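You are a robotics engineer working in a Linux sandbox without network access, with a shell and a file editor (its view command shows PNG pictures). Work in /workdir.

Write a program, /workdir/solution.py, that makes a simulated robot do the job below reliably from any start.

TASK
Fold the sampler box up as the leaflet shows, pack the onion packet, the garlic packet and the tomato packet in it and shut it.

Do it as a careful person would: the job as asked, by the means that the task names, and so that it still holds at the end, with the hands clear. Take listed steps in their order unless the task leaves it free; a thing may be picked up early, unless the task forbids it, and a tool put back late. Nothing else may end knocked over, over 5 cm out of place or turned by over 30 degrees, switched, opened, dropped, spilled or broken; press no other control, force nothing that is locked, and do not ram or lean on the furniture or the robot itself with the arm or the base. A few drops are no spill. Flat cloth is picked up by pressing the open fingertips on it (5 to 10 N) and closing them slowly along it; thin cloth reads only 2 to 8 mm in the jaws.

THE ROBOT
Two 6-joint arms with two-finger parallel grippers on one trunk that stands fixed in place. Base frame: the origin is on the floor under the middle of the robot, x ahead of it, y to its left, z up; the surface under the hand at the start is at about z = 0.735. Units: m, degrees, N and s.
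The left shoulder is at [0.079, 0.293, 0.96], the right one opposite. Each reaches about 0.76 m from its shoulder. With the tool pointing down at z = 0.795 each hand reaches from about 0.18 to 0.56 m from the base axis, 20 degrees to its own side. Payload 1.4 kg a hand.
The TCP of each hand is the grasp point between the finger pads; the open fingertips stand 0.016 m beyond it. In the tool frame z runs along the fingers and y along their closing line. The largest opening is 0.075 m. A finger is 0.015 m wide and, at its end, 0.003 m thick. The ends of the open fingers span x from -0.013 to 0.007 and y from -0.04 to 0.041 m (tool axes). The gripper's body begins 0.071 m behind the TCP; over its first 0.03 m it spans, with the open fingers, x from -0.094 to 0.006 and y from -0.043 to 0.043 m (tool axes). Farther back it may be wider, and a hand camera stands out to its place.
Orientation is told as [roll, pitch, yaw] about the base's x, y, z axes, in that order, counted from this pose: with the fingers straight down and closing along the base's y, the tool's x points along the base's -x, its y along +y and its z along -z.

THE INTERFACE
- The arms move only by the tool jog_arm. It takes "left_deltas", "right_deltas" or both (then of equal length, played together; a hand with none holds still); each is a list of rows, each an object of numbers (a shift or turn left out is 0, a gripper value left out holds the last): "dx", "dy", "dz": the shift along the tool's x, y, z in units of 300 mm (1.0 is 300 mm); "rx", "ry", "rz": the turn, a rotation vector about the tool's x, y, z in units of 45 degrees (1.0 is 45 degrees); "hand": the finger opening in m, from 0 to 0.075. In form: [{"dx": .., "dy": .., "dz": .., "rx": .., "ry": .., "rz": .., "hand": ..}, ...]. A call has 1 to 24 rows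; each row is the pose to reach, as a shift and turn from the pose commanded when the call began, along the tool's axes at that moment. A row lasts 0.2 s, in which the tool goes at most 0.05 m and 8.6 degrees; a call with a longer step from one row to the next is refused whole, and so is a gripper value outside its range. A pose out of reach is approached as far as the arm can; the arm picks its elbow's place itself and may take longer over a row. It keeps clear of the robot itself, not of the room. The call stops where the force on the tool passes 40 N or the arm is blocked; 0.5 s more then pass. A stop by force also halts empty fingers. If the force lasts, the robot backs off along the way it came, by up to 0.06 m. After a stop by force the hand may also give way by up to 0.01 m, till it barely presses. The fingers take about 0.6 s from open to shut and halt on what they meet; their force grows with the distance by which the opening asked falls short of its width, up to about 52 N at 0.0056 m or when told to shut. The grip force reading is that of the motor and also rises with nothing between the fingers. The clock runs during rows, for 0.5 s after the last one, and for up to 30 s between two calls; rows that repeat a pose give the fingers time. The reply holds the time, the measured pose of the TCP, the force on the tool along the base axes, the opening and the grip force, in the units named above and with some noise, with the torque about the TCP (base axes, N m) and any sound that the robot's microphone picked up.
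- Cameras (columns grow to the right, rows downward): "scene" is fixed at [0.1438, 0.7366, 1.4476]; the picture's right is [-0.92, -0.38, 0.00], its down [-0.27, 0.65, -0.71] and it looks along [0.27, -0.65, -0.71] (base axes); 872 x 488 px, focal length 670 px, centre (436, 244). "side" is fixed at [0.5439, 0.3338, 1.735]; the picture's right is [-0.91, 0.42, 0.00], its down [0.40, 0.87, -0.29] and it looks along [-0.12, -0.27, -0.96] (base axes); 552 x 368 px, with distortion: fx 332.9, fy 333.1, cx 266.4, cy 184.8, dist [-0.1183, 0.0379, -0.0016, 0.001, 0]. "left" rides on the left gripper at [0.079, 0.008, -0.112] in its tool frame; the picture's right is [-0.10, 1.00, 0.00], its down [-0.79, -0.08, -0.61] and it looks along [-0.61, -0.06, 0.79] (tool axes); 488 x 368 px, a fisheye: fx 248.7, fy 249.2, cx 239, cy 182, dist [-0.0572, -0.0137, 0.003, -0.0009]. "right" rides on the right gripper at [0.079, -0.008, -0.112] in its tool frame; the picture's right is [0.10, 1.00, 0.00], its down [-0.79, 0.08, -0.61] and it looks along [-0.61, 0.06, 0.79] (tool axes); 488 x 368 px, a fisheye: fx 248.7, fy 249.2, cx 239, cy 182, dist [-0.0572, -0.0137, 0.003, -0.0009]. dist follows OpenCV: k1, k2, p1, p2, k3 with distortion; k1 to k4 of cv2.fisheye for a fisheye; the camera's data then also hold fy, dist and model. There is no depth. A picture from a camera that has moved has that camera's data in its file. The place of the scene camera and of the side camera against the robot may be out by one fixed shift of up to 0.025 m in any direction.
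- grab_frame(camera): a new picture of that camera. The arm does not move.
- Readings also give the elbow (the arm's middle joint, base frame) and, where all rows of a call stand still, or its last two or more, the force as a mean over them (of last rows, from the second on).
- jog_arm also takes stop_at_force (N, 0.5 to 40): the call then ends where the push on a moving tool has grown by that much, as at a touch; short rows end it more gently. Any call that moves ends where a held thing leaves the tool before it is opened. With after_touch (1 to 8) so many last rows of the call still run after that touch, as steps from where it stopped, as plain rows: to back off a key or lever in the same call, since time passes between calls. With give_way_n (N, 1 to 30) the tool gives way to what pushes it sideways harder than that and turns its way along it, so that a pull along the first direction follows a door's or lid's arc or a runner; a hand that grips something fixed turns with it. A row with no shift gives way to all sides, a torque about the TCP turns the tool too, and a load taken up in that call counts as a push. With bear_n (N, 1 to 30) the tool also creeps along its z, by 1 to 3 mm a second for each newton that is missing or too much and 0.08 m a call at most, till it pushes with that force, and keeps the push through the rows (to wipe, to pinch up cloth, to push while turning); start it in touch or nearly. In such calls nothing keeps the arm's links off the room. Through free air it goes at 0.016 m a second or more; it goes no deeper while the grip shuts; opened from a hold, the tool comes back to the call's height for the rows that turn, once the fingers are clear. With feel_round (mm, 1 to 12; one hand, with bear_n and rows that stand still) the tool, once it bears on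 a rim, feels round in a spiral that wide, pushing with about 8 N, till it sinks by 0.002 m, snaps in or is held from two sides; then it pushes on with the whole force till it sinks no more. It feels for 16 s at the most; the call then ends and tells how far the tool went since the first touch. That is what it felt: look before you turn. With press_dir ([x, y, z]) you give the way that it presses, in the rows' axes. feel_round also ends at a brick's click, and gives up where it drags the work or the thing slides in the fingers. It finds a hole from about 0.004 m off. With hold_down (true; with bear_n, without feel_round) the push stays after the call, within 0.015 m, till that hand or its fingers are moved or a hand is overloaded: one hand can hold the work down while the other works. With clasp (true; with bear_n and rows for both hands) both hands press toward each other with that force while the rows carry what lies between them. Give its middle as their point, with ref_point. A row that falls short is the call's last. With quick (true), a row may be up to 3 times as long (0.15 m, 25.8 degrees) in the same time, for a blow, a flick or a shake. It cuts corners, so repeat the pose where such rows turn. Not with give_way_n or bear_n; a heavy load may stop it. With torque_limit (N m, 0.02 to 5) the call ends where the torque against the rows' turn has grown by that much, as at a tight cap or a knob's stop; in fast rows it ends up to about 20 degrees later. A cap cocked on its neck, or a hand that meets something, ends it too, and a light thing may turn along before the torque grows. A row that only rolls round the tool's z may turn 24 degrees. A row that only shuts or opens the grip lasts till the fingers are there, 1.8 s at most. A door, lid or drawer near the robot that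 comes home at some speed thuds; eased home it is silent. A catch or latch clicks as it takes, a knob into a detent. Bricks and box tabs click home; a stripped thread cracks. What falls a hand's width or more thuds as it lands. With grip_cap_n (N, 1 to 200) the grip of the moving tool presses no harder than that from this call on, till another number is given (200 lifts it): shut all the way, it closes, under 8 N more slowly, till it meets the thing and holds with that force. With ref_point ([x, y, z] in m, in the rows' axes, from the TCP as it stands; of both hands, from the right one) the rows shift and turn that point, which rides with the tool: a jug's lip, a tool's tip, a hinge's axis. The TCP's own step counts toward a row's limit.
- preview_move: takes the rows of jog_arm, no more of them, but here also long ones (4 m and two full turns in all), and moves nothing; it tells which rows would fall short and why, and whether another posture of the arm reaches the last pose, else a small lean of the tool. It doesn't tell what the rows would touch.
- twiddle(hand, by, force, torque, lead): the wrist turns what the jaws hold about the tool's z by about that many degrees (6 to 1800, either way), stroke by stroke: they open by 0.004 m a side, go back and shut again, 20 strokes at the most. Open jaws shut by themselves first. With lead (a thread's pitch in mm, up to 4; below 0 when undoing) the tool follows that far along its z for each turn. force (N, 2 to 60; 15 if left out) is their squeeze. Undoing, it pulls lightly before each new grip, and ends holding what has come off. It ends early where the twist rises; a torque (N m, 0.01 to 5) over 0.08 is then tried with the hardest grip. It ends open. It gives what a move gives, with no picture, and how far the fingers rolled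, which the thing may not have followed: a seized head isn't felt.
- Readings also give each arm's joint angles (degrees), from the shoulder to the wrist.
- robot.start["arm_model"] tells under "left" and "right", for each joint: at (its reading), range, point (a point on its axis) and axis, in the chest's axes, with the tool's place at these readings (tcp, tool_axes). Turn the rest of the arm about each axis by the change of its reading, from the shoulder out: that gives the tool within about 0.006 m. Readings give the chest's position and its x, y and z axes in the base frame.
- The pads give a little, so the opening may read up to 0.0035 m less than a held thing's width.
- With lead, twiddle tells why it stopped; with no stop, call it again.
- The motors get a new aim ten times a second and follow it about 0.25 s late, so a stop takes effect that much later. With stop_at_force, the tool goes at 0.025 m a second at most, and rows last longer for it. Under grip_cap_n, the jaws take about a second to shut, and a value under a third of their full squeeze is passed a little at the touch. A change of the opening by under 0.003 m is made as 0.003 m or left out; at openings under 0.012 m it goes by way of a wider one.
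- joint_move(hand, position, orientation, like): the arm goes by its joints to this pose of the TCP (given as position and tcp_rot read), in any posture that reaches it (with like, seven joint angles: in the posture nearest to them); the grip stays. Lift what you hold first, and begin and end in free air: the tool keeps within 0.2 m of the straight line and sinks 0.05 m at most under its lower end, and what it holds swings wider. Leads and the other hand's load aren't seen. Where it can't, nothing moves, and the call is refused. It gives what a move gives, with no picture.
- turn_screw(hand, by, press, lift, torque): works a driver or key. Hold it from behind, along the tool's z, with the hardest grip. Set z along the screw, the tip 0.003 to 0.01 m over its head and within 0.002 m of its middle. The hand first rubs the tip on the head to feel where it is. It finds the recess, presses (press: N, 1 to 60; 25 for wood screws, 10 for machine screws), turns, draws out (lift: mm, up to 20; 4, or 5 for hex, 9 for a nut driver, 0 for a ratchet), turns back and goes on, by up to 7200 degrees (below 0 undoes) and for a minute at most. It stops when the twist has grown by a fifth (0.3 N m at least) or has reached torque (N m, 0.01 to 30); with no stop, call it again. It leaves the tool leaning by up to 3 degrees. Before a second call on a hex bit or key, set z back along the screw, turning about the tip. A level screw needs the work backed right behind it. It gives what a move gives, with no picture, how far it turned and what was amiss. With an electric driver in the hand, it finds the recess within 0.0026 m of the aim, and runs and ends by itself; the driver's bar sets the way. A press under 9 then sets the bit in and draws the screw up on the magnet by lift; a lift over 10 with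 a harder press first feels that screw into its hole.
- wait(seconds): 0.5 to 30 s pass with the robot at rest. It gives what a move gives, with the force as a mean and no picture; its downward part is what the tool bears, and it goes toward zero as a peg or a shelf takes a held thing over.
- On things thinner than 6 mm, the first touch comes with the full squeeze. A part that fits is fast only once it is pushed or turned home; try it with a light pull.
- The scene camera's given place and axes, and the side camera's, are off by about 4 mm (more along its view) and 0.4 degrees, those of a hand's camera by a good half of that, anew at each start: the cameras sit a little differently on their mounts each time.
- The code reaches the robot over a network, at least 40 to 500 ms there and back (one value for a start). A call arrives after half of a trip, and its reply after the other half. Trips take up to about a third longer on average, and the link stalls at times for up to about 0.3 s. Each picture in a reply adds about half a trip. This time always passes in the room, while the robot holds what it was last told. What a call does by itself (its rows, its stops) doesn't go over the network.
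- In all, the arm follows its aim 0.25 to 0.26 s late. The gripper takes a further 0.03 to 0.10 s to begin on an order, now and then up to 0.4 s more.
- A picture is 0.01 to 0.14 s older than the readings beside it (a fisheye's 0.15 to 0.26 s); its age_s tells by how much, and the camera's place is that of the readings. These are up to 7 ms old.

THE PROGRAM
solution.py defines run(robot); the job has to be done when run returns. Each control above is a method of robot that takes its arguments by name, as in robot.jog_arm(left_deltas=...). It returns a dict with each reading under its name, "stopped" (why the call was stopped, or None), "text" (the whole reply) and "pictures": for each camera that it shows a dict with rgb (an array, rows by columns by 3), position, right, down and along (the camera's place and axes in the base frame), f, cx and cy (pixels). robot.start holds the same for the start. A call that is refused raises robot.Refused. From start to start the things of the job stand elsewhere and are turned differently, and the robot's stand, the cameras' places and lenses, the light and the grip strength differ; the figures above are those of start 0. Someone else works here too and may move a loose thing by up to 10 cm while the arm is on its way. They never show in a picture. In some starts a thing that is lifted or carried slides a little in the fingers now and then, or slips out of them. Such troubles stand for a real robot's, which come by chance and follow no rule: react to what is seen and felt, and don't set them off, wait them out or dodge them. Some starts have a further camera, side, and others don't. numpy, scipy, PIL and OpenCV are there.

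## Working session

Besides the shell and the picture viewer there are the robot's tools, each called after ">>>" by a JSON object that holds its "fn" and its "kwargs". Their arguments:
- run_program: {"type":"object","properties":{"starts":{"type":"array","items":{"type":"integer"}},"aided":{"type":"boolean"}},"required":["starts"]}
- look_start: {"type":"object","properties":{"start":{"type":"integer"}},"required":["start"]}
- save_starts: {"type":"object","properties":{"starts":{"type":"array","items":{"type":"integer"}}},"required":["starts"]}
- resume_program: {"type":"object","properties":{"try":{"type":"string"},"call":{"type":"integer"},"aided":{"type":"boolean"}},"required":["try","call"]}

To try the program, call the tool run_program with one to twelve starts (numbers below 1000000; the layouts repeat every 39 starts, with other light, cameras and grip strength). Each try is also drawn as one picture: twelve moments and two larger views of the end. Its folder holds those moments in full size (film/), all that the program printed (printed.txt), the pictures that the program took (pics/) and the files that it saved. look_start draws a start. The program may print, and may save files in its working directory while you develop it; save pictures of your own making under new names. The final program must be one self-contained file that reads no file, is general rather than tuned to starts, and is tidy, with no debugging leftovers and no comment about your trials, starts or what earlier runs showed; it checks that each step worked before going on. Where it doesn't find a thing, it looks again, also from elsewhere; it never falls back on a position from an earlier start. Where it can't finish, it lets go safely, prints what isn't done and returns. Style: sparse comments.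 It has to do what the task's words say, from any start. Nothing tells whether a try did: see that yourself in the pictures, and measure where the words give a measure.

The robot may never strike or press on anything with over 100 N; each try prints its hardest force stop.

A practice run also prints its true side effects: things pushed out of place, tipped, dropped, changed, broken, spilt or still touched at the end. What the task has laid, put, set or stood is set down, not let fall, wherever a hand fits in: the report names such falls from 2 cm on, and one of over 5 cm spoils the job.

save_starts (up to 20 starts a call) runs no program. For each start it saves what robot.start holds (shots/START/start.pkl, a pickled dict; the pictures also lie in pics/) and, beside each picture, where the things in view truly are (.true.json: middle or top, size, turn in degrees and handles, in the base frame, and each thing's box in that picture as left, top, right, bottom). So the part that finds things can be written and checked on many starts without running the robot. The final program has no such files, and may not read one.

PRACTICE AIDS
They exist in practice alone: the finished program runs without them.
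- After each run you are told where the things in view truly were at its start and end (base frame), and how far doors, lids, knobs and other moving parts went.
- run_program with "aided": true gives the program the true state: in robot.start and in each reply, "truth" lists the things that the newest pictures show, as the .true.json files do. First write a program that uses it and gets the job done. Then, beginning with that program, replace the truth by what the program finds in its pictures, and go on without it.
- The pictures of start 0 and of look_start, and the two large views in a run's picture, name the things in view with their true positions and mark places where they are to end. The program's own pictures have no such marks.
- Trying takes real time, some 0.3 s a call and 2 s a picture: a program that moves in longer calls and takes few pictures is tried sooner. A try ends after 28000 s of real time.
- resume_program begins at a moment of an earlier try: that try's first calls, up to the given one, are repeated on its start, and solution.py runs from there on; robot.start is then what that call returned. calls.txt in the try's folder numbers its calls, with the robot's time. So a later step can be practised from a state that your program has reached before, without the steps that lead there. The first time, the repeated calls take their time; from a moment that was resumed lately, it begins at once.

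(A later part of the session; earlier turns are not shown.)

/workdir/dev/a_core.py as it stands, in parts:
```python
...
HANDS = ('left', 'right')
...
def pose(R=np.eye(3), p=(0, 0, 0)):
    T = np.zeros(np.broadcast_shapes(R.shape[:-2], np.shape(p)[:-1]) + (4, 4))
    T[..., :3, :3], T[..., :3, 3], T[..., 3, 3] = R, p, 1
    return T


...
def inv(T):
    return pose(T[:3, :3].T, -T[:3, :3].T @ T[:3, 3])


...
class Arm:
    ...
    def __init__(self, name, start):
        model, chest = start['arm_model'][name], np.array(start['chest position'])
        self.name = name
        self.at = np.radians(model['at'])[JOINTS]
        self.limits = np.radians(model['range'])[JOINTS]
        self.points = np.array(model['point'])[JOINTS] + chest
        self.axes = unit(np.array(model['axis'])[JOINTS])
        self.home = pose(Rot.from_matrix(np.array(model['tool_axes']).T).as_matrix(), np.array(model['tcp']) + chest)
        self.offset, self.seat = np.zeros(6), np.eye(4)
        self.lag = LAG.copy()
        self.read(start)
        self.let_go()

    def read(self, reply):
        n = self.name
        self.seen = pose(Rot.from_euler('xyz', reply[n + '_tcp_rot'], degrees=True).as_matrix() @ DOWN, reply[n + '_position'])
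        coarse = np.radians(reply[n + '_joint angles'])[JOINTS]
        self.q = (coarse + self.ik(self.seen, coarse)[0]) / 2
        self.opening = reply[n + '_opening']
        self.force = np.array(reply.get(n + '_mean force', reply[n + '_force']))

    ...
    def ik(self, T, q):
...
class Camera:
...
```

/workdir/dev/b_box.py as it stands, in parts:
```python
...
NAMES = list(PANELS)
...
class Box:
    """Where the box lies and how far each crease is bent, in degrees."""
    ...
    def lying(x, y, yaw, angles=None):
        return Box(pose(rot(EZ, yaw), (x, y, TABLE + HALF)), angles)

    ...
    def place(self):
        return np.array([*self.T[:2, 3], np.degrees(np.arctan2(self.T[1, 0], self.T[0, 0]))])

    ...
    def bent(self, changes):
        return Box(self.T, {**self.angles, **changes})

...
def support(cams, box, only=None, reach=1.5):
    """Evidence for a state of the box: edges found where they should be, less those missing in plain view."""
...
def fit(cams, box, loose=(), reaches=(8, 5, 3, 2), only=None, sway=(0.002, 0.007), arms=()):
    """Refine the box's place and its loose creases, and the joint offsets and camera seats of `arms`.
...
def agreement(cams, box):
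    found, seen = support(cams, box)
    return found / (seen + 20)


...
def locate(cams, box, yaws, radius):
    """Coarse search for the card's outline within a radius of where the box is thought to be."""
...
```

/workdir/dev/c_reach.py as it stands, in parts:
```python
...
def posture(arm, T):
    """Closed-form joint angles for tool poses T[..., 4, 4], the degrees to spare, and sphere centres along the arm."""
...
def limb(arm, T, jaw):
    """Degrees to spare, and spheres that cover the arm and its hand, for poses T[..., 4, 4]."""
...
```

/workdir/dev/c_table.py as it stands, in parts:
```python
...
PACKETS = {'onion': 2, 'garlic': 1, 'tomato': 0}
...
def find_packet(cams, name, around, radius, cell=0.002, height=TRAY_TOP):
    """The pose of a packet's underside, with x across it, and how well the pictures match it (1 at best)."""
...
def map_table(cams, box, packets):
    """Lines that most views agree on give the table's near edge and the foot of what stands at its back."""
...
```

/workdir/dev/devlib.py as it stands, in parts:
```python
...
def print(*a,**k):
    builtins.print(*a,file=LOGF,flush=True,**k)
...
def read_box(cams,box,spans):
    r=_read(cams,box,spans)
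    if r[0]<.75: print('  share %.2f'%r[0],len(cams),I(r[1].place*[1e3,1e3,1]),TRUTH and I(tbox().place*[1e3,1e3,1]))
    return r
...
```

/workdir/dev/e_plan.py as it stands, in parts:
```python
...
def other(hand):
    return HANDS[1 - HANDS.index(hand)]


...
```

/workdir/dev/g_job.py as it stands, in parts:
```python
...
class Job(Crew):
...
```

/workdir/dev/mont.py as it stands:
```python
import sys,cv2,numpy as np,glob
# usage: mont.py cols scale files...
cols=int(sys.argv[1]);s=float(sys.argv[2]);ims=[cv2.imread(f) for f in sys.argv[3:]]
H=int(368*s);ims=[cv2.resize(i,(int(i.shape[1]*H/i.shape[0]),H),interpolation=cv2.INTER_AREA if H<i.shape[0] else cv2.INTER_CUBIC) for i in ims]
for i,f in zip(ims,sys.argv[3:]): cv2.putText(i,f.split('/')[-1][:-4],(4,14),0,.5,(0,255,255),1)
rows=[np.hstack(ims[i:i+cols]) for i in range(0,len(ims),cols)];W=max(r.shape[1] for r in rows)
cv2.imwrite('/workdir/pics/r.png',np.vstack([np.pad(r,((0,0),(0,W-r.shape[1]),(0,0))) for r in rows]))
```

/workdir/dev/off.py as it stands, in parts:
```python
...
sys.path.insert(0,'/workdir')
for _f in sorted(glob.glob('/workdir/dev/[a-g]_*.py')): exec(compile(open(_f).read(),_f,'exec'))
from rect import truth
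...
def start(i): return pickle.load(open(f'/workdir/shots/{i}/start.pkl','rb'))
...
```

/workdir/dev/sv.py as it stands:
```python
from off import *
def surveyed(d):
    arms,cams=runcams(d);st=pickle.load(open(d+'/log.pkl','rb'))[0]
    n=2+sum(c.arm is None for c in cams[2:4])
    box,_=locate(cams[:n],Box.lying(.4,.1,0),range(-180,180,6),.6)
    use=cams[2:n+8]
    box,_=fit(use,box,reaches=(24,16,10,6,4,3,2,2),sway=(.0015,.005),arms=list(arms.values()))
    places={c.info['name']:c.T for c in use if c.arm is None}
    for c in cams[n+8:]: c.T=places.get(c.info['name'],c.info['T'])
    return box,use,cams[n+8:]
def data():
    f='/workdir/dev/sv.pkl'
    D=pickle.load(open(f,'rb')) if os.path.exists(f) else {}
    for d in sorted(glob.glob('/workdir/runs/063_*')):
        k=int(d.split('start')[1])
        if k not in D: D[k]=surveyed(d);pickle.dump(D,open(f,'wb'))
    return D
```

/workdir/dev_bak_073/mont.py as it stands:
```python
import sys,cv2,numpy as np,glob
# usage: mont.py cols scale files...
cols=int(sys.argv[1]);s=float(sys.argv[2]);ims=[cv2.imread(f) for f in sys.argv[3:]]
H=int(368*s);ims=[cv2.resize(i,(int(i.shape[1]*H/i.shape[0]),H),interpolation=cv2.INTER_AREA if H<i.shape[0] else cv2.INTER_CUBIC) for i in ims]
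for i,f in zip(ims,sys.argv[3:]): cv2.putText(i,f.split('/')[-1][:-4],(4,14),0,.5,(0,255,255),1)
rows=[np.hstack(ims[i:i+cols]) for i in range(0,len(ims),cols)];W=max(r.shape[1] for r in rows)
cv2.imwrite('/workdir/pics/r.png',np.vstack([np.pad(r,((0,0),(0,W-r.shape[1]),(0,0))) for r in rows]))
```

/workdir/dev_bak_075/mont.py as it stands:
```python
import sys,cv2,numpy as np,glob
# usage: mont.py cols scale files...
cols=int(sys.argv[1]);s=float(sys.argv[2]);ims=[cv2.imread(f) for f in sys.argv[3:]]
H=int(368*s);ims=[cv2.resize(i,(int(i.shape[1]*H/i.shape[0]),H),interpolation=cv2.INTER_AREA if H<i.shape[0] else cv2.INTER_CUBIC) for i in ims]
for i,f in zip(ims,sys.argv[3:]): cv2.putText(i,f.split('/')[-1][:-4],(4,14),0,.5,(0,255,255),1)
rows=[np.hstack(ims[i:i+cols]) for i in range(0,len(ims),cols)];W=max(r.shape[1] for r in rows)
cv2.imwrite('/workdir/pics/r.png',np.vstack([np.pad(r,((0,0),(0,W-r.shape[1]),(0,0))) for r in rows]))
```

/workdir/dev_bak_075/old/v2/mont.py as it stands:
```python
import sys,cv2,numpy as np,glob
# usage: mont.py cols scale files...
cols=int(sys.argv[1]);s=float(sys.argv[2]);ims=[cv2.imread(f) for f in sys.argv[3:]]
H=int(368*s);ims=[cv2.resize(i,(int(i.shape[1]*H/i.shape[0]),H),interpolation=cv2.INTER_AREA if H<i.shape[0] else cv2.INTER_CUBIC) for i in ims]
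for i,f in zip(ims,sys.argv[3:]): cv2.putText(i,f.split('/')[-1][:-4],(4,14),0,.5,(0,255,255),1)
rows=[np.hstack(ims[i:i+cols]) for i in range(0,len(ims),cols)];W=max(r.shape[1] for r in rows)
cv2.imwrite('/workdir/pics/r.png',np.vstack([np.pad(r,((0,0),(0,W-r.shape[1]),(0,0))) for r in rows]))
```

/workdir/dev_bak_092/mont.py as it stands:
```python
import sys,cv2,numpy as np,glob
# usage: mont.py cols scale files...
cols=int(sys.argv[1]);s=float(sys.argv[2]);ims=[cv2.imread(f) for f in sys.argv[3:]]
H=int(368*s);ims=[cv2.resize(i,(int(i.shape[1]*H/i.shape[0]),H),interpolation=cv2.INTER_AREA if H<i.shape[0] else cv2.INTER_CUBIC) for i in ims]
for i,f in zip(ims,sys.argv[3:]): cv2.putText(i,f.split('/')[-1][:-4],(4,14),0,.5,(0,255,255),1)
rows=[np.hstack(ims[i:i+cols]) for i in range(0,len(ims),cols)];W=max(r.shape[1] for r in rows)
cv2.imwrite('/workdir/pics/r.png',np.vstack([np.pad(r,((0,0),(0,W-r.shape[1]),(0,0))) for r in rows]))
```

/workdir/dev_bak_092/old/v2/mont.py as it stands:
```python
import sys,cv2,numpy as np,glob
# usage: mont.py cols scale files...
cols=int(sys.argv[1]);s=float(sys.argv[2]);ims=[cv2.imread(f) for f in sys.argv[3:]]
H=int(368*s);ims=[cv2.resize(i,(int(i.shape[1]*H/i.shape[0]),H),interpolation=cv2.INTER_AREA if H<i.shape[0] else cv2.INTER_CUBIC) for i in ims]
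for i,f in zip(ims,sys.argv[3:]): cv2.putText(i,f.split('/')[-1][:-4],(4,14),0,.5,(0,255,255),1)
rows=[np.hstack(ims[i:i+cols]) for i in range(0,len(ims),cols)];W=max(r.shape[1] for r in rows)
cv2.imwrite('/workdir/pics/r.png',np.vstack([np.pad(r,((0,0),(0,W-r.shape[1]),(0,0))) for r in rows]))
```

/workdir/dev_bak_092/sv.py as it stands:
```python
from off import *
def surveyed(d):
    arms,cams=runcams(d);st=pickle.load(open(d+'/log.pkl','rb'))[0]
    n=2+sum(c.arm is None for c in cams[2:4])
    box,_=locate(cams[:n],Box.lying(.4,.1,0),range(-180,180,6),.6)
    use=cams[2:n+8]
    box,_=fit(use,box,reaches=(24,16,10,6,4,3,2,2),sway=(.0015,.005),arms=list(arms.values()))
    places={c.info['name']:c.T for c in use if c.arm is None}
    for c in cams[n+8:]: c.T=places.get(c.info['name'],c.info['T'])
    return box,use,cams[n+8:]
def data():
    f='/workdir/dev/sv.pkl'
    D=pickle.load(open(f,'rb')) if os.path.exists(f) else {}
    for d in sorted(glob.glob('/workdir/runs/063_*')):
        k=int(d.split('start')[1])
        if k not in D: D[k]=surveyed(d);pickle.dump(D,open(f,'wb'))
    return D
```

```bash
cd /workdir; ls runs/098_start30327/film runs/098_start8231/film | tr '\n' ' '; cd runs/098_start30327/pics; python3 /workdir/dev/mont.py 4 0.9 1321_left.png 1322_right.png 1327_left.png 1348_left.png 1349_right.png 1353_right.png 1383_right.png 1395_right.png
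```

```text
runs/098_start30327/film: 00_0s.png 01_666s.png 02_964s.png 03_1205s.png 04_1417s.png 05_1581s.png 06_1659s.png 07_1769s.png 08_1898s.png 09_2025s.png 10_2082s.png 11_2143s.png  runs/098_start8231/film: 00_0s.png 01_416s.png 02_812s.png 03_1133s.png 04_1253s.png 05_1386s.png 06_1487s.png 07_1589s.png 08_1676s.png 09_1805s.png 10_1920s.png 11_2006s.png 
```

View /workdir/pics/r.png

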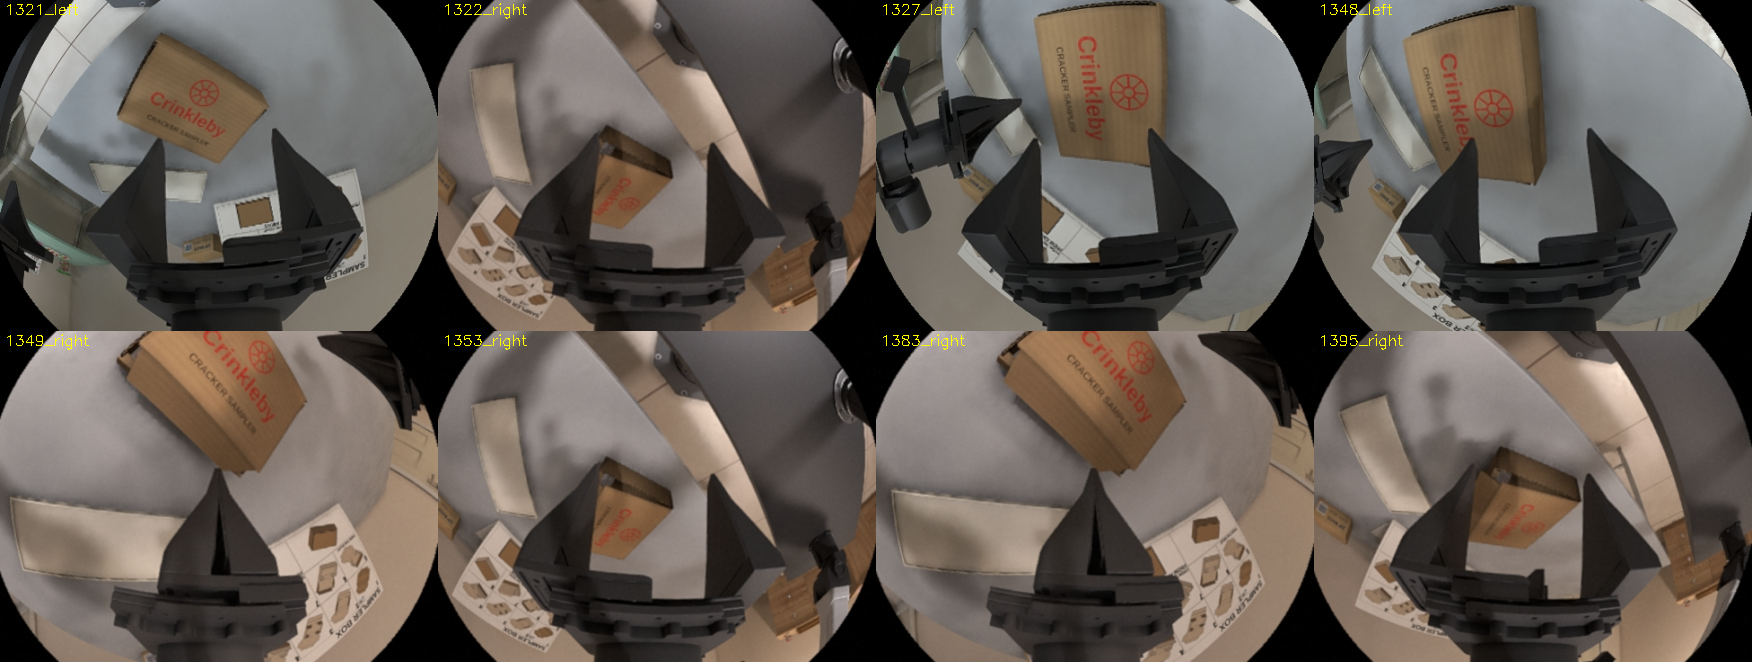

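```bash
cd /workdir/dev; cat dry.py | head -70; sed -n 1,45p f_crew.py; ls ../runs/098_start30327/pics | grep png | sort -n | head -n 26 | tr '\n' ' '; ls ../shots | tr '\n' ' '; sed -n 105,135p e_plan.py
```

```text
from lays import *
I=lambda v:','.join(str(int(round(x))) for x in v)
SH=lambda n:''.join(w[0] for w in n.split()).upper()
_init=Task.__init__
def _i2(s,touch,*a,**k): _init(s,touch,*a,**k);s.touch=touch
Task.__init__=_i2
class Fake:
    def __init__(s,i): s.start=start(i%39)
class Dry(Job):
    def recover(s): print('!',sys.exc_info()[1],end=' ')
    def holds_packet(s,h): return False
    done=False
    def measure(s,spans):
        if s.done: s.box=s.box.bent({'back wall':88,'lid':92})
    def seek(s,n): return s.packets[n]
    def take(s,n,t,d): return None
    def may_visit(s,*a): return True
    def track(s,n): pass
    def mind_packets(s): pass
    def travel(s,**k): pass
    def perform(s,task):
        o=task.options(s,s.box.place,4)
        if not o: print('X',SH(task.name),end=' ');raise Trouble('none')
        c,hand,i,hold=o[0];n=task.name;a=s.box.angles;legs=task.strokes[i];slide=task.touch in (['left side','right side'],['floor','front wall','back wall','lid'])
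        if slide: print('~' if len(task.touch)==2 else 'drag',end='');return hand
        c>.85 and print('%s%s%.1f'%(SH(n),hand[0],c),end=' ')
        top=max(w.box.angles.get(n,0) for l in legs for w in l)
        if 'ear' in n: ch={n:.62*(top-12)}
        elif n in('left side','right side') or 'wing' in n: ch={n:25 if a[n]<4 else 52 if a[n]<40 else 72 if a[n]<60 else 92}
        elif n=='lid flap': ch={n:30 if a[n]<4 else 60}
        elif task.touch==['inner wall','wall top','front wall']: 
            if max(w.box.angles['front wall'] for l in legs for w in l)>80: s.rig.clicks=1;ch={'front wall':89}
            else: ch={'wall top':20 if a['wall top']<4 else 62}
        elif task.touch==FRONT+['floor']: ch={'front wall':89}
        elif task.touch==['inner wall','wall top']: ch={'front wall':40,'wall top':35}
        elif 'wing' in task.touch[-1]: ch={}
        elif n=='lid': ch={'back wall':43}
        elif n=='xx': pass
        else: ch={}
        if task.touch==['left lid wing','right lid wing']: ch={'back wall':25}
        s.box=s.box.bent(ch);s.done=task.touch==['lid','lid flap','back wall'];return hand
    def slide(s,t):
        r=Job.slide(s,t)
        if r: print('(%s)'%I(s.box.place*[100,100,1]),end=' ')
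        return r
if __name__=='__main__':
  D=layouts()
  for k in map(int,sys.argv[1:]):
    j=Dry(Fake(k));j.rig.rest=lambda s:0;j.box,j.packets,j.table=D[k];box=j.box;t0=time.time()
    print('#',k,I(box.place*[100,100,1]),'edge %.2f:'%j.table.edge,end=' ')
    try:
        for f in j.steps()[1:]: f()
    except Trouble as e: print('FAIL',e,end=' ')
    print('%.0fs'%(time.time()-t0),flush=True)


# ---------------------------------------------------------------- getting about

VIEWS = ((0, 0.2, (0, 0)), (70, 0.13, (5, 15)), (-70, 0.13, (5, -15)), (0, 0.11, (20, 0)))


def facing(arm, point):
    """Axes over a point with y toward the arm's foot and z up."""
    y = unit(np.r_[arm.points[0, :2] - point[:2], 0])
    return pose(np.column_stack([np.cross(y, EZ), y, EZ]), point)


class Crew:
    """Both hands at the table: where things are, and how the arms get about between them."""

    def __init__(self, robot):
        self.rig = Rig(robot)
        self.arms = self.rig.arms
        self.box = self.table = self.laden = None
        self.packets, self.packed, self.extra, self.setbacks = {}, {}, {}, []
        self.parks = {h: pose(rot(EZ, s * 5) @ DOWN, (0.3, s * 0.33, TABLE + 0.24)) for h, s in zip(HANDS, (1, -1))}

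    def room_for(self, hand, T, jaw):
        """Clearances of an arm in free air: from the table, its joints' limits, tall things and the card, and that of its load."""
        spare, spheres = limb(self.arms[hand], T, jaw)
        rooms = [(spheres[..., 9:, :] @ [0, 0, 1, -1]).min(-1) - TABLE - 0.03, (spare - 3) / 800]
        if self.table:
            rooms.append(self.table.overhead(spheres))
        if self.box:
            rooms.append(arm_off_card(self.box, T, jaw, spheres) - 0.008)
        if hand == self.laden:
            rooms.append(off_card(self.box, carry(T, TIP[None]), 0.06))
        return np.stack(rooms, -1)

    def stops(self, hand, start, end):
        """Joint angles at which an arm may halt: the two ends, its park, and each end lifted, swung out and drawn in."""
        arm = self.arms[hand]
        park = posture(arm, self.parks[hand])[0] - arm.offset
        stops = [start, end, park]
        for q in (start, end):
            lifted, spare, _ = posture(arm, shifted(arm.fk(q), 0.07 * EZ))
            stops += [lifted] * int(spare > 3) + [q + np.radians([swing, -14, 0, 6, 0, 0]) for swing in (0, -25)] + [np.r_[q[0], park[1:4], q[4:]]]
        return np.array(stops[:2] + [np.clip(q, arm.limits[:, 0] + 0.08, arm.limits[:, 1] - 0.08) for q in stops[2:]])

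000_left.png 000_right.png 000_scene.png 000_side.png 003_left.png 004_right.png 008_scene.png 009_side.png 012_left.png 016_left.png 021_left.png 025_left.png 026_scene.png 027_side.png 030_right.png 034_right.png 039_right.png 043_right.png 044_scene.png 045_side.png 049_right.png 052_right.png 056_right.png 060_left.png 061_scene.png 071_left.png 0 1 10 11 12 13 14 15 16 17 18 19 2 20 21 22 23 24 25 26 27 28 29 3 30 31 32 33 34 35 36 37 38 39 4 5 6 7 8 9                 parked = limb(helper, crew.parks[helper.name], 0.075)[1]
                found += [(costs[k], hand, near[k], None) for k in ranks if apart(spheres[k], parked).min() > 0.02]
            elif ranks and len(holds.poses):
                H = G @ holds.poses
                spare = np.minimum(posture(helper, H)[1], posture(helper, shifted(H, 0.06 * EZ))[1])
                reach = np.where(spare > 4, np.maximum(1 - spare / 25, 0) ** 2, np.inf)
                for k in ranks:
                    rough = reach + self.pair_costs(near[k])
                    few = np.r_[np.argsort(rough)[:12], np.argsort(rough)[12:84:2]]
                    few = few[rough[few] + costs[k] < min([limit] + [f[0] + 0.3 for f in found])]
                    if not len(few):
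                        continue
                    effort, pinning = exerting(helper, H[few], np.r_[-1.15 * holds.down * EZ, 0, 0, 0], 0)
                    between = apart(pinning, np.swapaxes(spheres[k], 0, 1).reshape(2, -1, 4)).min(1)
                    between = np.minimum(between, apart(limb(helper, shifted(H[few], 0.06 * EZ), 0)[1], spheres[k, :2, 0].reshape(-1, 4)))
                    for way in self.aided:
                        more, aiding = exerting(helper, G @ [holds.beside(holds.poses[j], way).T for j in few], np.r_[G[:3, :3] @ way.aid[2], 0, 0, 0], 0)
                        effort, between = np.maximum(effort, more), np.minimum(between, apart(aiding[:, 0], spheres[k, :, 0].reshape(-1, 4)))
                    total = costs[k] + effort + holds.costs[few] + crowding(between)
                    total += crew.table.hindrance(H[few, None], pinning[:, :1], 0)
                    found += [(total[j], hand, near[k], holds.poses[few[j]]) for j in np.argsort(total)[:2] if total[j] < limit]
        return sorted(found, key=lambda f: f[0])

    def cost(self, crew, place):
        key = tuple(np.round(place, 3))
        if key not in self.rated:
            self.rated[key] = min([f[0] for f in self.options(crew, place)], default=9.0)
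        return self.rated[key]


class Packing(Task):
```

>>> {"fn": "save_starts", "kwargs": {"starts": [8231,30327,217]}}

```text
shots/8231: start.pkl, pics/000_scene.true.json, pics/000_right.true.json, pics/000_left.true.json, pics/000_side.true.json
shots/30327: start.pkl, pics/000_scene.true.json, pics/000_right.true.json, pics/000_left.true.json, pics/000_side.true.json
shots/217: start.pkl, pics/000_scene.true.json, pics/000_right.true.json, pics/000_left.true.json, pics/000_side.true.json
```

>>> {"fn": "save_starts", "kwargs": {"starts": [190,191,192,194,223,213,196,199,202,205,208,5070,11978,39523,2242,97523,351066,585037,13004,780449]}}

```text
shots/190: start.pkl, pics/000_scene.true.json, pics/000_right.true.json, pics/000_left.true.json, pics/000_side.true.json
shots/191: start.pkl, pics/000_scene.true.json, pics/000_right.true.json, pics/000_left.true.json, pics/000_side.true.json
shots/192: start.pkl, pics/000_scene.true.json, pics/000_right.true.json, pics/000_left.true.json, pics/000_side.true.json
shots/194: start.pkl, pics/000_scene.true.json, pics/000_right.true.json, pics/000_left.true.json, pics/000_side.true.json
shots/223: start.pkl, pics/000_scene.true.json, pics/000_right.true.json, pics/000_left.true.json, pics/000_side.true.json
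shots/213: start.pkl, pics/000_scene.true.json, pics/000_right.true.json, pics/000_left.true.json, pics/000_side.true.json
shots/196: start.pkl, pics/000_scene.true.json, pics/000_right.true.json, pics/000_left.true.json, pics/000_side.true.json
shots/199: start.pkl, pics/000_scene.true.json, pics/000_right.true.json, pics/000_left.true.json, pics/000_side.true.json
shots/202: start.pkl, pics/000_scene.true.json, pics/000_right.true.json, pics/000_left.true.json, pics/000_side.true.json
shots/205: start.pkl, pics/000_scene.true.json, pics/000_right.true.json, pics/000_left.true.json, pics/000_side.true.json
shots/208: start.pkl, pics/000_scene.true.json, pics/000_right.true.json, pics/000_left.true.json, pics/000_side.true.json
shots/5070: start.pkl, pics/000_scene.true.json, pics/000_right.true.json, pics/000_left.true.json, pics/000_side.true.json
shots/11978: start.pkl, pics/000_scene.true.json, pics/000_right.true.json, pics/000_left.true.json, pics/000_side.true.json
shots/39523: start.pkl, pics/000_scene.true.json, pics/000_right.true.json, pics/000_left.true.json, pics/000_side.true.json
shots/2242: start.pkl, pics/000_scene.true.json, pics/000_right.true.json, pics/000_left.true.json, pics/000_side.true.json
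shots/97523: start.pkl, pics/000_scene.true.json, pics/000_right.true.json, pics/000_left.true.json, pics/000_side.true.json
shots/351066: start.pkl, pics/000_scene.true.json, pics/000_right.true.json, pics/000_left.true.json, pics/000_side.true.json
shots/585037: start.pkl, pics/000_scene.true.json, pics/000_right.true.json, pics/000_left.true.json, pics/000_side.true.json
shots/13004: start.pkl, pics/000_scene.true.json, pics/000_right.true.json, pics/000_left.true.json, pics/000_side.true.json
shots/780449: start.pkl, pics/000_scene.true.json, pics/000_right.true.json, pics/000_left.true.json, pics/000_side.true.json
```

>>> {"fn": "save_starts", "kwargs": {"starts": [3457,118,120,121,123,124,125,126,127,128,129,131,132]}}

```text
shots/3457: start.pkl, pics/000_scene.true.json, pics/000_right.true.json, pics/000_left.true.json, pics/000_side.true.json
shots/118: start.pkl, pics/000_scene.true.json, pics/000_right.true.json, pics/000_left.true.json, pics/000_side.true.json
shots/120: start.pkl, pics/000_scene.true.json, pics/000_right.true.json, pics/000_left.true.json, pics/000_side.true.json
shots/121: start.pkl, pics/000_scene.true.json, pics/000_right.true.json, pics/000_left.true.json, pics/000_side.true.json
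shots/123: start.pkl, pics/000_scene.true.json, pics/000_right.true.json, pics/000_left.true.json, pics/000_side.true.json
shots/124: start.pkl, pics/000_scene.true.json, pics/000_right.true.json, pics/000_left.true.json, pics/000_side.true.json
shots/125: start.pkl, pics/000_scene.true.json, pics/000_right.true.json, pics/000_left.true.json, pics/000_side.true.json
shots/126: start.pkl, pics/000_scene.true.json, pics/000_right.true.json, pics/000_left.true.json, pics/000_side.true.json
shots/127: start.pkl, pics/000_scene.true.json, pics/000_right.true.json, pics/000_left.true.json, pics/000_side.true.json
shots/128: start.pkl, pics/000_scene.true.json, pics/000_right.true.json, pics/000_left.true.json, pics/000_side.true.json
shots/129: start.pkl, pics/000_scene.true.json, pics/000_right.true.json, pics/000_left.true.json, pics/000_side.true.json
shots/131: start.pkl, pics/000_scene.true.json, pics/000_right.true.json, pics/000_left.true.json, pics/000_side.true.json
shots/132: start.pkl, pics/000_scene.true.json, pics/000_right.true.json, pics/000_left.true.json, pics/000_side.true.json
```

```bash
cd /workdir/dev; cat lays.py | head -20; nproc; cat > recal.py <<'EOF'
# offline replay of a final build's survey from its saved pictures
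import glob,json,os,pickle,sys,time
exec(''.join(open(f).read() for f in sorted(glob.glob('/workdir/dev/[a-g]_*.py'))))
class Fake:
    def __init__(s,n): s.start=pickle.load(open('/workdir/shots/%s/start.pkl'%n,'rb'))
def files(run):
    fs=sorted(glob.glob('/workdir/runs/%s/pics/*.png'%run),key=lambda f:int(os.path.basename(f).split('_')[0]))
    return [(os.path.basename(f)[:-4].split('_')[1],f) for f in fs if '/000_' not in f]
def shot(f):
    s=json.load(open(f[:-3]+'json'));s['rgb']=cv2.imread(f)[...,::-1].copy();return s
def camT(s): return pose(Rot.from_matrix(np.column_stack([s['right'],s['down'],s['along']])).as_matrix(),s['position'])
class Replay:
    def __init__(s,run):
        s.run=run;s.job=Job(Fake(run.split('start')[1]));s.fs=files(run);st=s.job.rig.robot.start
        s.mount={h:inv(a.seen)@camT(st['pictures'][h]) for h,a in s.job.arms.items()}
    def put(s,h,T):
        a=s.job.arms[h];a.seen=T;a.q=a.ik(T,posture(a,T)[0])[0]
    def at(s,i):
        h,f=s.fs[i]
        if h in HANDS: s.put(h,camT(json.load(open(f[:-3]+'json')))@inv(s.mount[h]))
    def cam(s,i,alone=False):
        h,f=s.fs[i];s.at(i);j=s.job
        if alone: s.put(other(h),j.parks[other(h)])
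        cam=Camera(shot(f),j.arms.get(h));cam.T=j.rig.places.get(h,cam.T)
        cam.links=np.vstack([limb(a,a.tool,0)[1][:7] for a in j.arms.values() if a is not cam.arm]);return cam
    def group(s,i):
        s.at(i);s.at(i+1);return [s.cam(i+k) for k in range(2+len(s.job.rig.cameras))]
    def groups(s):
        names=[h for h,_ in s.fs];want=['left','right']+s.job.rig.cameras
        return [i for i in range(len(names)) if names[i:i+len(want)]==want]
    def survey(s):
        j=s.job;rig=j.rig;s.at(1);near=[s.cam(0),s.cam(1)];nf=len(rig.cameras);i=2
        for h in HANDS: s.put(h,j.parks[h])
        fixed=[[s.cam(i+k)] for k in range(nf)];i+=nf;cams=[]
        j.box=locate(near+[x[0] for x in fixed],Box.lying(.4,.1,0),range(-180,180,6),.6)
        for h in HANDS:
            cams+=[s.cam(i+k,True) for k in range(4)];i+=4
            for k in range(nf): fixed[k].append(s.cam(i+k))
            i+=nf
        cams=[max(x,key=lambda cam:support([cam],j.box)[1]*(1.3 if cam is x[0] else 1)) for x in fixed]+cams
        j.box=fit(cams,j.box,reaches=(24,16,10,6,4,3,2,2),sway=(.0015,.005),arms=list(j.arms.values()))
        s.ok=min(agreement(cams[-4:],j.box),agreement(cams[-8:-4],j.box))
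        rig.places={c:cam.T for c,cam in zip(rig.cameras,cams)}
        j.packets={n:find_packet(cams,n,(.48,-.15),.36,.004)[0] for n in PACKETS}
        j.table=map_table(cams,j.box,j.packets.values())
    def load(s):
        p='/workdir/runs/%s/cal.pkl'%s.run;j=s.job
        if not os.path.exists(p):
            s.survey();t=j.table
            pickle.dump(({h:(a.offset,a.seat) for h,a in j.arms.items()},j.rig.places,(t.edge,t.taken,t.tall),s.ok,j.box.place),open(p,'wb'))
        arms,j.rig.places,s.tab,s.ok,s.first=pickle.load(open(p,'rb'))
        for h,a in j.arms.items(): a.offset,a.seat=arms[h]
        return s
if __name__=='__main__':
    for run in sys.argv[1:]:
        r=Replay(run).load();print(run,round(r.ok,2),np.round(r.first,3),*[np.round(np.degrees(a.offset),1) for a in r.job.arms.values()],flush=True)
EOF
time python3 recal.py 098_start8231 098_start30327
```

```text
from sv import *
def layout(k):
    th=truth(k);st=start(k);arms={h:Arm(h,st) for h in HANDS};box=truebox(th)
    g=th.get('garlic packet');G=pose(rot(EZ,g['yaw']),np.array(g['centre'])-.01*EZ)
    P={n:pose(rot(EZ,g['yaw']+3*s),carry(G,mm(88*s,0,0))) for n,s in zip(PACKETS,(-1,0,1))}
    cams=[Camera(p,arms.get(c)) for c,p in st['pictures'].items()]
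    for c in cams: c.links=np.vstack([limb(a,a.tool,0)[1][:7] for a in arms.values() if a is not c.arm])
    fit(cams,box,reaches=(24,16,10,6,4,3),sway=(.015,.02))
    return box,P,map_table(cams,box,P.values())
def layouts():
    f='/workdir/dev/lays.pkl'
    if not os.path.exists(f): pickle.dump({k:layout(k) for k in range(39)},open(f,'wb'))
    return pickle.load(open(f,'rb'))
2
098_start8231 0.9 [  0.482   0.217 -34.086] [ 1.  -1.1  1.5 -2.9  2.   2.5] [-1.4  0.5 -0.2  1.3 -1.1 -1.8]
098_start30327 0.93 [   0.394    0.165 -109.295] [-0.2 -0.1 -0.3 -2.8  0.2  1.2] [-0.5  0.3 -0.  -2.6  0.3  0.6]
real	0m5.398s
user	0m6.285s
sys	0m0.208s
```

```bash
cd /workdir; sed -n 1225,1292p runs/098_start30327/calls.txt | awk '{printf "%s %s %s | ", $1,$2,substr($4,1,4)}'; echo; ls runs/098_start30327/pics | grep png | sort -n | tail -n 48 | head -n 24 | tr '\n' ' '; cd dev; cat > rd.py <<'EOF'
from recal import *
END={'8231':(.315,.139,-18),'30327':(.427,.034,20),'217':(.463,.118,6)}
SP={'back wall': (22, 92), 'lid': (-6, 100), 'lid flap': (0, 100)}
for n,p in END.items():
    r=Replay(glob.glob('/workdir/runs/09[78]_start'+n)[0].split('/')[-1]).load()
    for g in r.groups()[-6:]:
        cams=r.group(g)
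        box=Box.lying(*p,{**dict.fromkeys(NAMES[1:],90.),'back wall':60,'lid':56,'lid flap':60})
        box=locate(cams,box.bent({'back wall':88,'lid':88}),box.place[2]+np.arange(-12,13,3),.05)
        sh,b=read_box(cams,box,SP)
        print(n,os.path.basename(r.fs[g][1]),'%.2f'%sh,np.round(b.place*[1e3,1e3,1]),[round(b.angles[k]) for k in SP])
EOF
python3 rd.py
```

```text
1225 1897.2 jog_ | 1226 1897.4 grab | 1227 1897.7 grab | 1228 1898.0 grab | 1229 1898.2 grab | 1230 1908.2 prev | 1231 1912.3 jog_ | 1232 1912.5 grab | 1233 1912.7 grab | 1234 1913.2 prev | 1235 1914.8 jog_ | 1236 1916.8 jog_ | 1237 1918.7 jog_ | 1238 1922.3 jog_ | 1239 1923.7 jog_ | 1240 1924.8 jog_ | 1241 1927.0 jog_ | 1242 1929.5 jog_ | 1243 1930.9 jog_ | 1244 1932.0 jog_ | 1245 1934.9 jog_ | 1246 1936.0 jog_ | 1247 1937.0 jog_ | 1248 1938.1 jog_ | 1249 1939.2 jog_ | 1250 1942.3 jog_ | 1251 1944.0 wait | 1252 1947.3 jog_ | 1253 1949.0 jog_ | 1254 1949.2 grab | 1255 1949.5 grab | 1256 1949.9 prev | 1257 1954.2 jog_ | 1258 1954.4 grab | 1259 1954.7 grab | 1260 1954.9 grab | 1261 1955.2 grab | 1262 1965.2 prev | 1263 1970.5 jog_ | 1264 1970.7 grab | 1265 1971.0 grab | 1266 1971.4 prev | 1267 1973.1 jog_ | 1268 1975.0 jog_ | 1269 1976.9 jog_ | 1270 1979.4 jog_ | 1271 1980.8 jog_ | 1272 1981.9 jog_ | 1273 1983.0 jog_ | 1274 1985.3 jog_ | 1275 1987.9 jog_ | 1276 1989.2 jog_ | 1277 1990.3 jog_ | 1278 1993.7 jog_ | 1279 1996.8 jog_ | 1280 1998.5 wait | 1281 2001.8 jog_ | 1282 2003.6 jog_ | 1283 2003.8 grab | 1284 2004.1 grab | 1285 2004.5 prev | 1286 2008.6 jog_ | 1287 2008.8 grab | 1288 2009.0 grab | 1289 2009.3 grab | 1290 2009.6 grab | 1291 2019.4 prev | 1292 2024.7 jog_ | 
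1234_scene.png 1235_side.png 1238_left.png 1239_scene.png 1256_left.png 1257_right.png 1260_left.png 1261_right.png 1262_scene.png 1263_side.png 1266_left.png 1267_scene.png 1288_left.png 1289_right.png 1292_left.png 1293_right.png 1294_scene.png 1295_side.png 1298_left.png 1299_scene.png 1317_left.png 1318_right.png 1321_left.png 1322_right.png 8231 1078_left.png 0.80 [318. 150. -20.] [40, 4, 59]
8231 1115_left.png 0.79 [319. 151. -20.] [40, 4, 59]
8231 1156_left.png 0.80 [318. 150. -20.] [41, 3, 59]
8231 1198_left.png 0.77 [319. 151. -20.] [41, 3, 59]
8231 1231_left.png 0.90 [321. 139. -19.] [85, 89, 60]
8231 1239_left.png 0.94 [315. 141. -18.] [87, 88, 61]
30327 1260_left.png 0.91 [421.  65.  20.] [17, 87, 64]
30327 1292_left.png 0.93 [421.  65.  21.] [87, 82, 79]
30327 1321_left.png 0.95 [423.  62.  21.] [87, 86, 65]
30327 1352_left.png 0.94 [428.  55.  21.] [87, 86, 69]
30327 1386_left.png 0.93 [437.  41.  20.] [88, 86, 54]
30327 1394_left.png 0.91 [440.  38.  20.] [81, 91, 53]
217 1571_left.png 0.91 [472. 127.  -8.] [31, 3, 61]
217 1603_left.png 0.92 [472. 127.  -8.] [31, 2, 61]
217 1635_left.png 0.93 [486. 131.  -1.] [51, 45, 63]
217 1666_left.png 0.95 [479. 127.   6.] [87, 97, 66]
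217 1693_left.png 0.96 [478. 121.   7.] [91, 90, 73]
217 1701_left.png 0.93 [479. 124.   6.] [88, 91, 71]
```

```bash
cd /workdir/runs/098_start30327; sed -n 1165,1224p calls.txt | awk '{printf "%s %s %s | ", $1,$2,substr($4,1,4)}'; cd pics; ls | grep png | sort -n | tail -n 62 | head -n 16 | tr '\n' ' '; f=$(ls | grep png | grep -E 'left|right' | sort -n | awk -F_ '$1>1215 && $1<1299'); python3 /workdir/dev/mont.py 5 0.7 $f
```

```text
1165 1784.0 jog_ | 1166 1785.9 jog_ | 1167 1791.5 jog_ | 1168 1793.6 jog_ | 1169 1794.8 jog_ | 1170 1795.9 jog_ | 1171 1798.2 jog_ | 1172 1801.0 jog_ | 1173 1804.1 jog_ | 1174 1805.2 jog_ | 1175 1806.3 jog_ | 1176 1807.4 jog_ | 1177 1808.5 jog_ | 1178 1812.0 jog_ | 1179 1813.6 wait | 1180 1817.0 jog_ | 1181 1818.6 jog_ | 1182 1818.8 grab | 1183 1819.1 grab | 1184 1819.6 prev | 1185 1823.5 jog_ | 1186 1823.7 grab | 1187 1824.0 grab | 1188 1824.2 grab | 1189 1824.5 grab | 1190 1843.5 prev | 1191 1847.4 jog_ | 1192 1847.6 grab | 1193 1847.9 grab | 1194 1848.3 grab | 1195 1848.6 grab | 1196 1849.1 prev | 1197 1853.0 jog_ | 1198 1853.2 grab | 1199 1853.4 grab | 1200 1853.7 grab | 1201 1854.0 grab | 1202 1855.3 prev | 1203 1859.8 jog_ | 1204 1860.0 grab | 1205 1860.3 grab | 1206 1860.7 prev | 1207 1862.2 jog_ | 1208 1864.1 jog_ | 1209 1866.0 jog_ | 1210 1869.3 jog_ | 1211 1870.6 jog_ | 1212 1871.7 jog_ | 1213 1874.2 jog_ | 1214 1877.1 jog_ | 1215 1878.4 jog_ | 1216 1879.5 jog_ | 1217 1882.4 jog_ | 1218 1885.5 jog_ | 1219 1887.2 wait | 1220 1890.5 jog_ | 1221 1892.2 jog_ | 1222 1892.4 grab | 1223 1892.6 grab | 1224 1893.1 prev | 1195_left.png 1196_scene.png 1216_left.png 1217_right.png 1220_left.png 1221_right.png 1222_scene.png 1223_side.png 1226_left.png 1227_scene.png 1228_left.png 1229_right.png 1232_left.png 1233_right.png 1234_scene.png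 1235_side.png 
```

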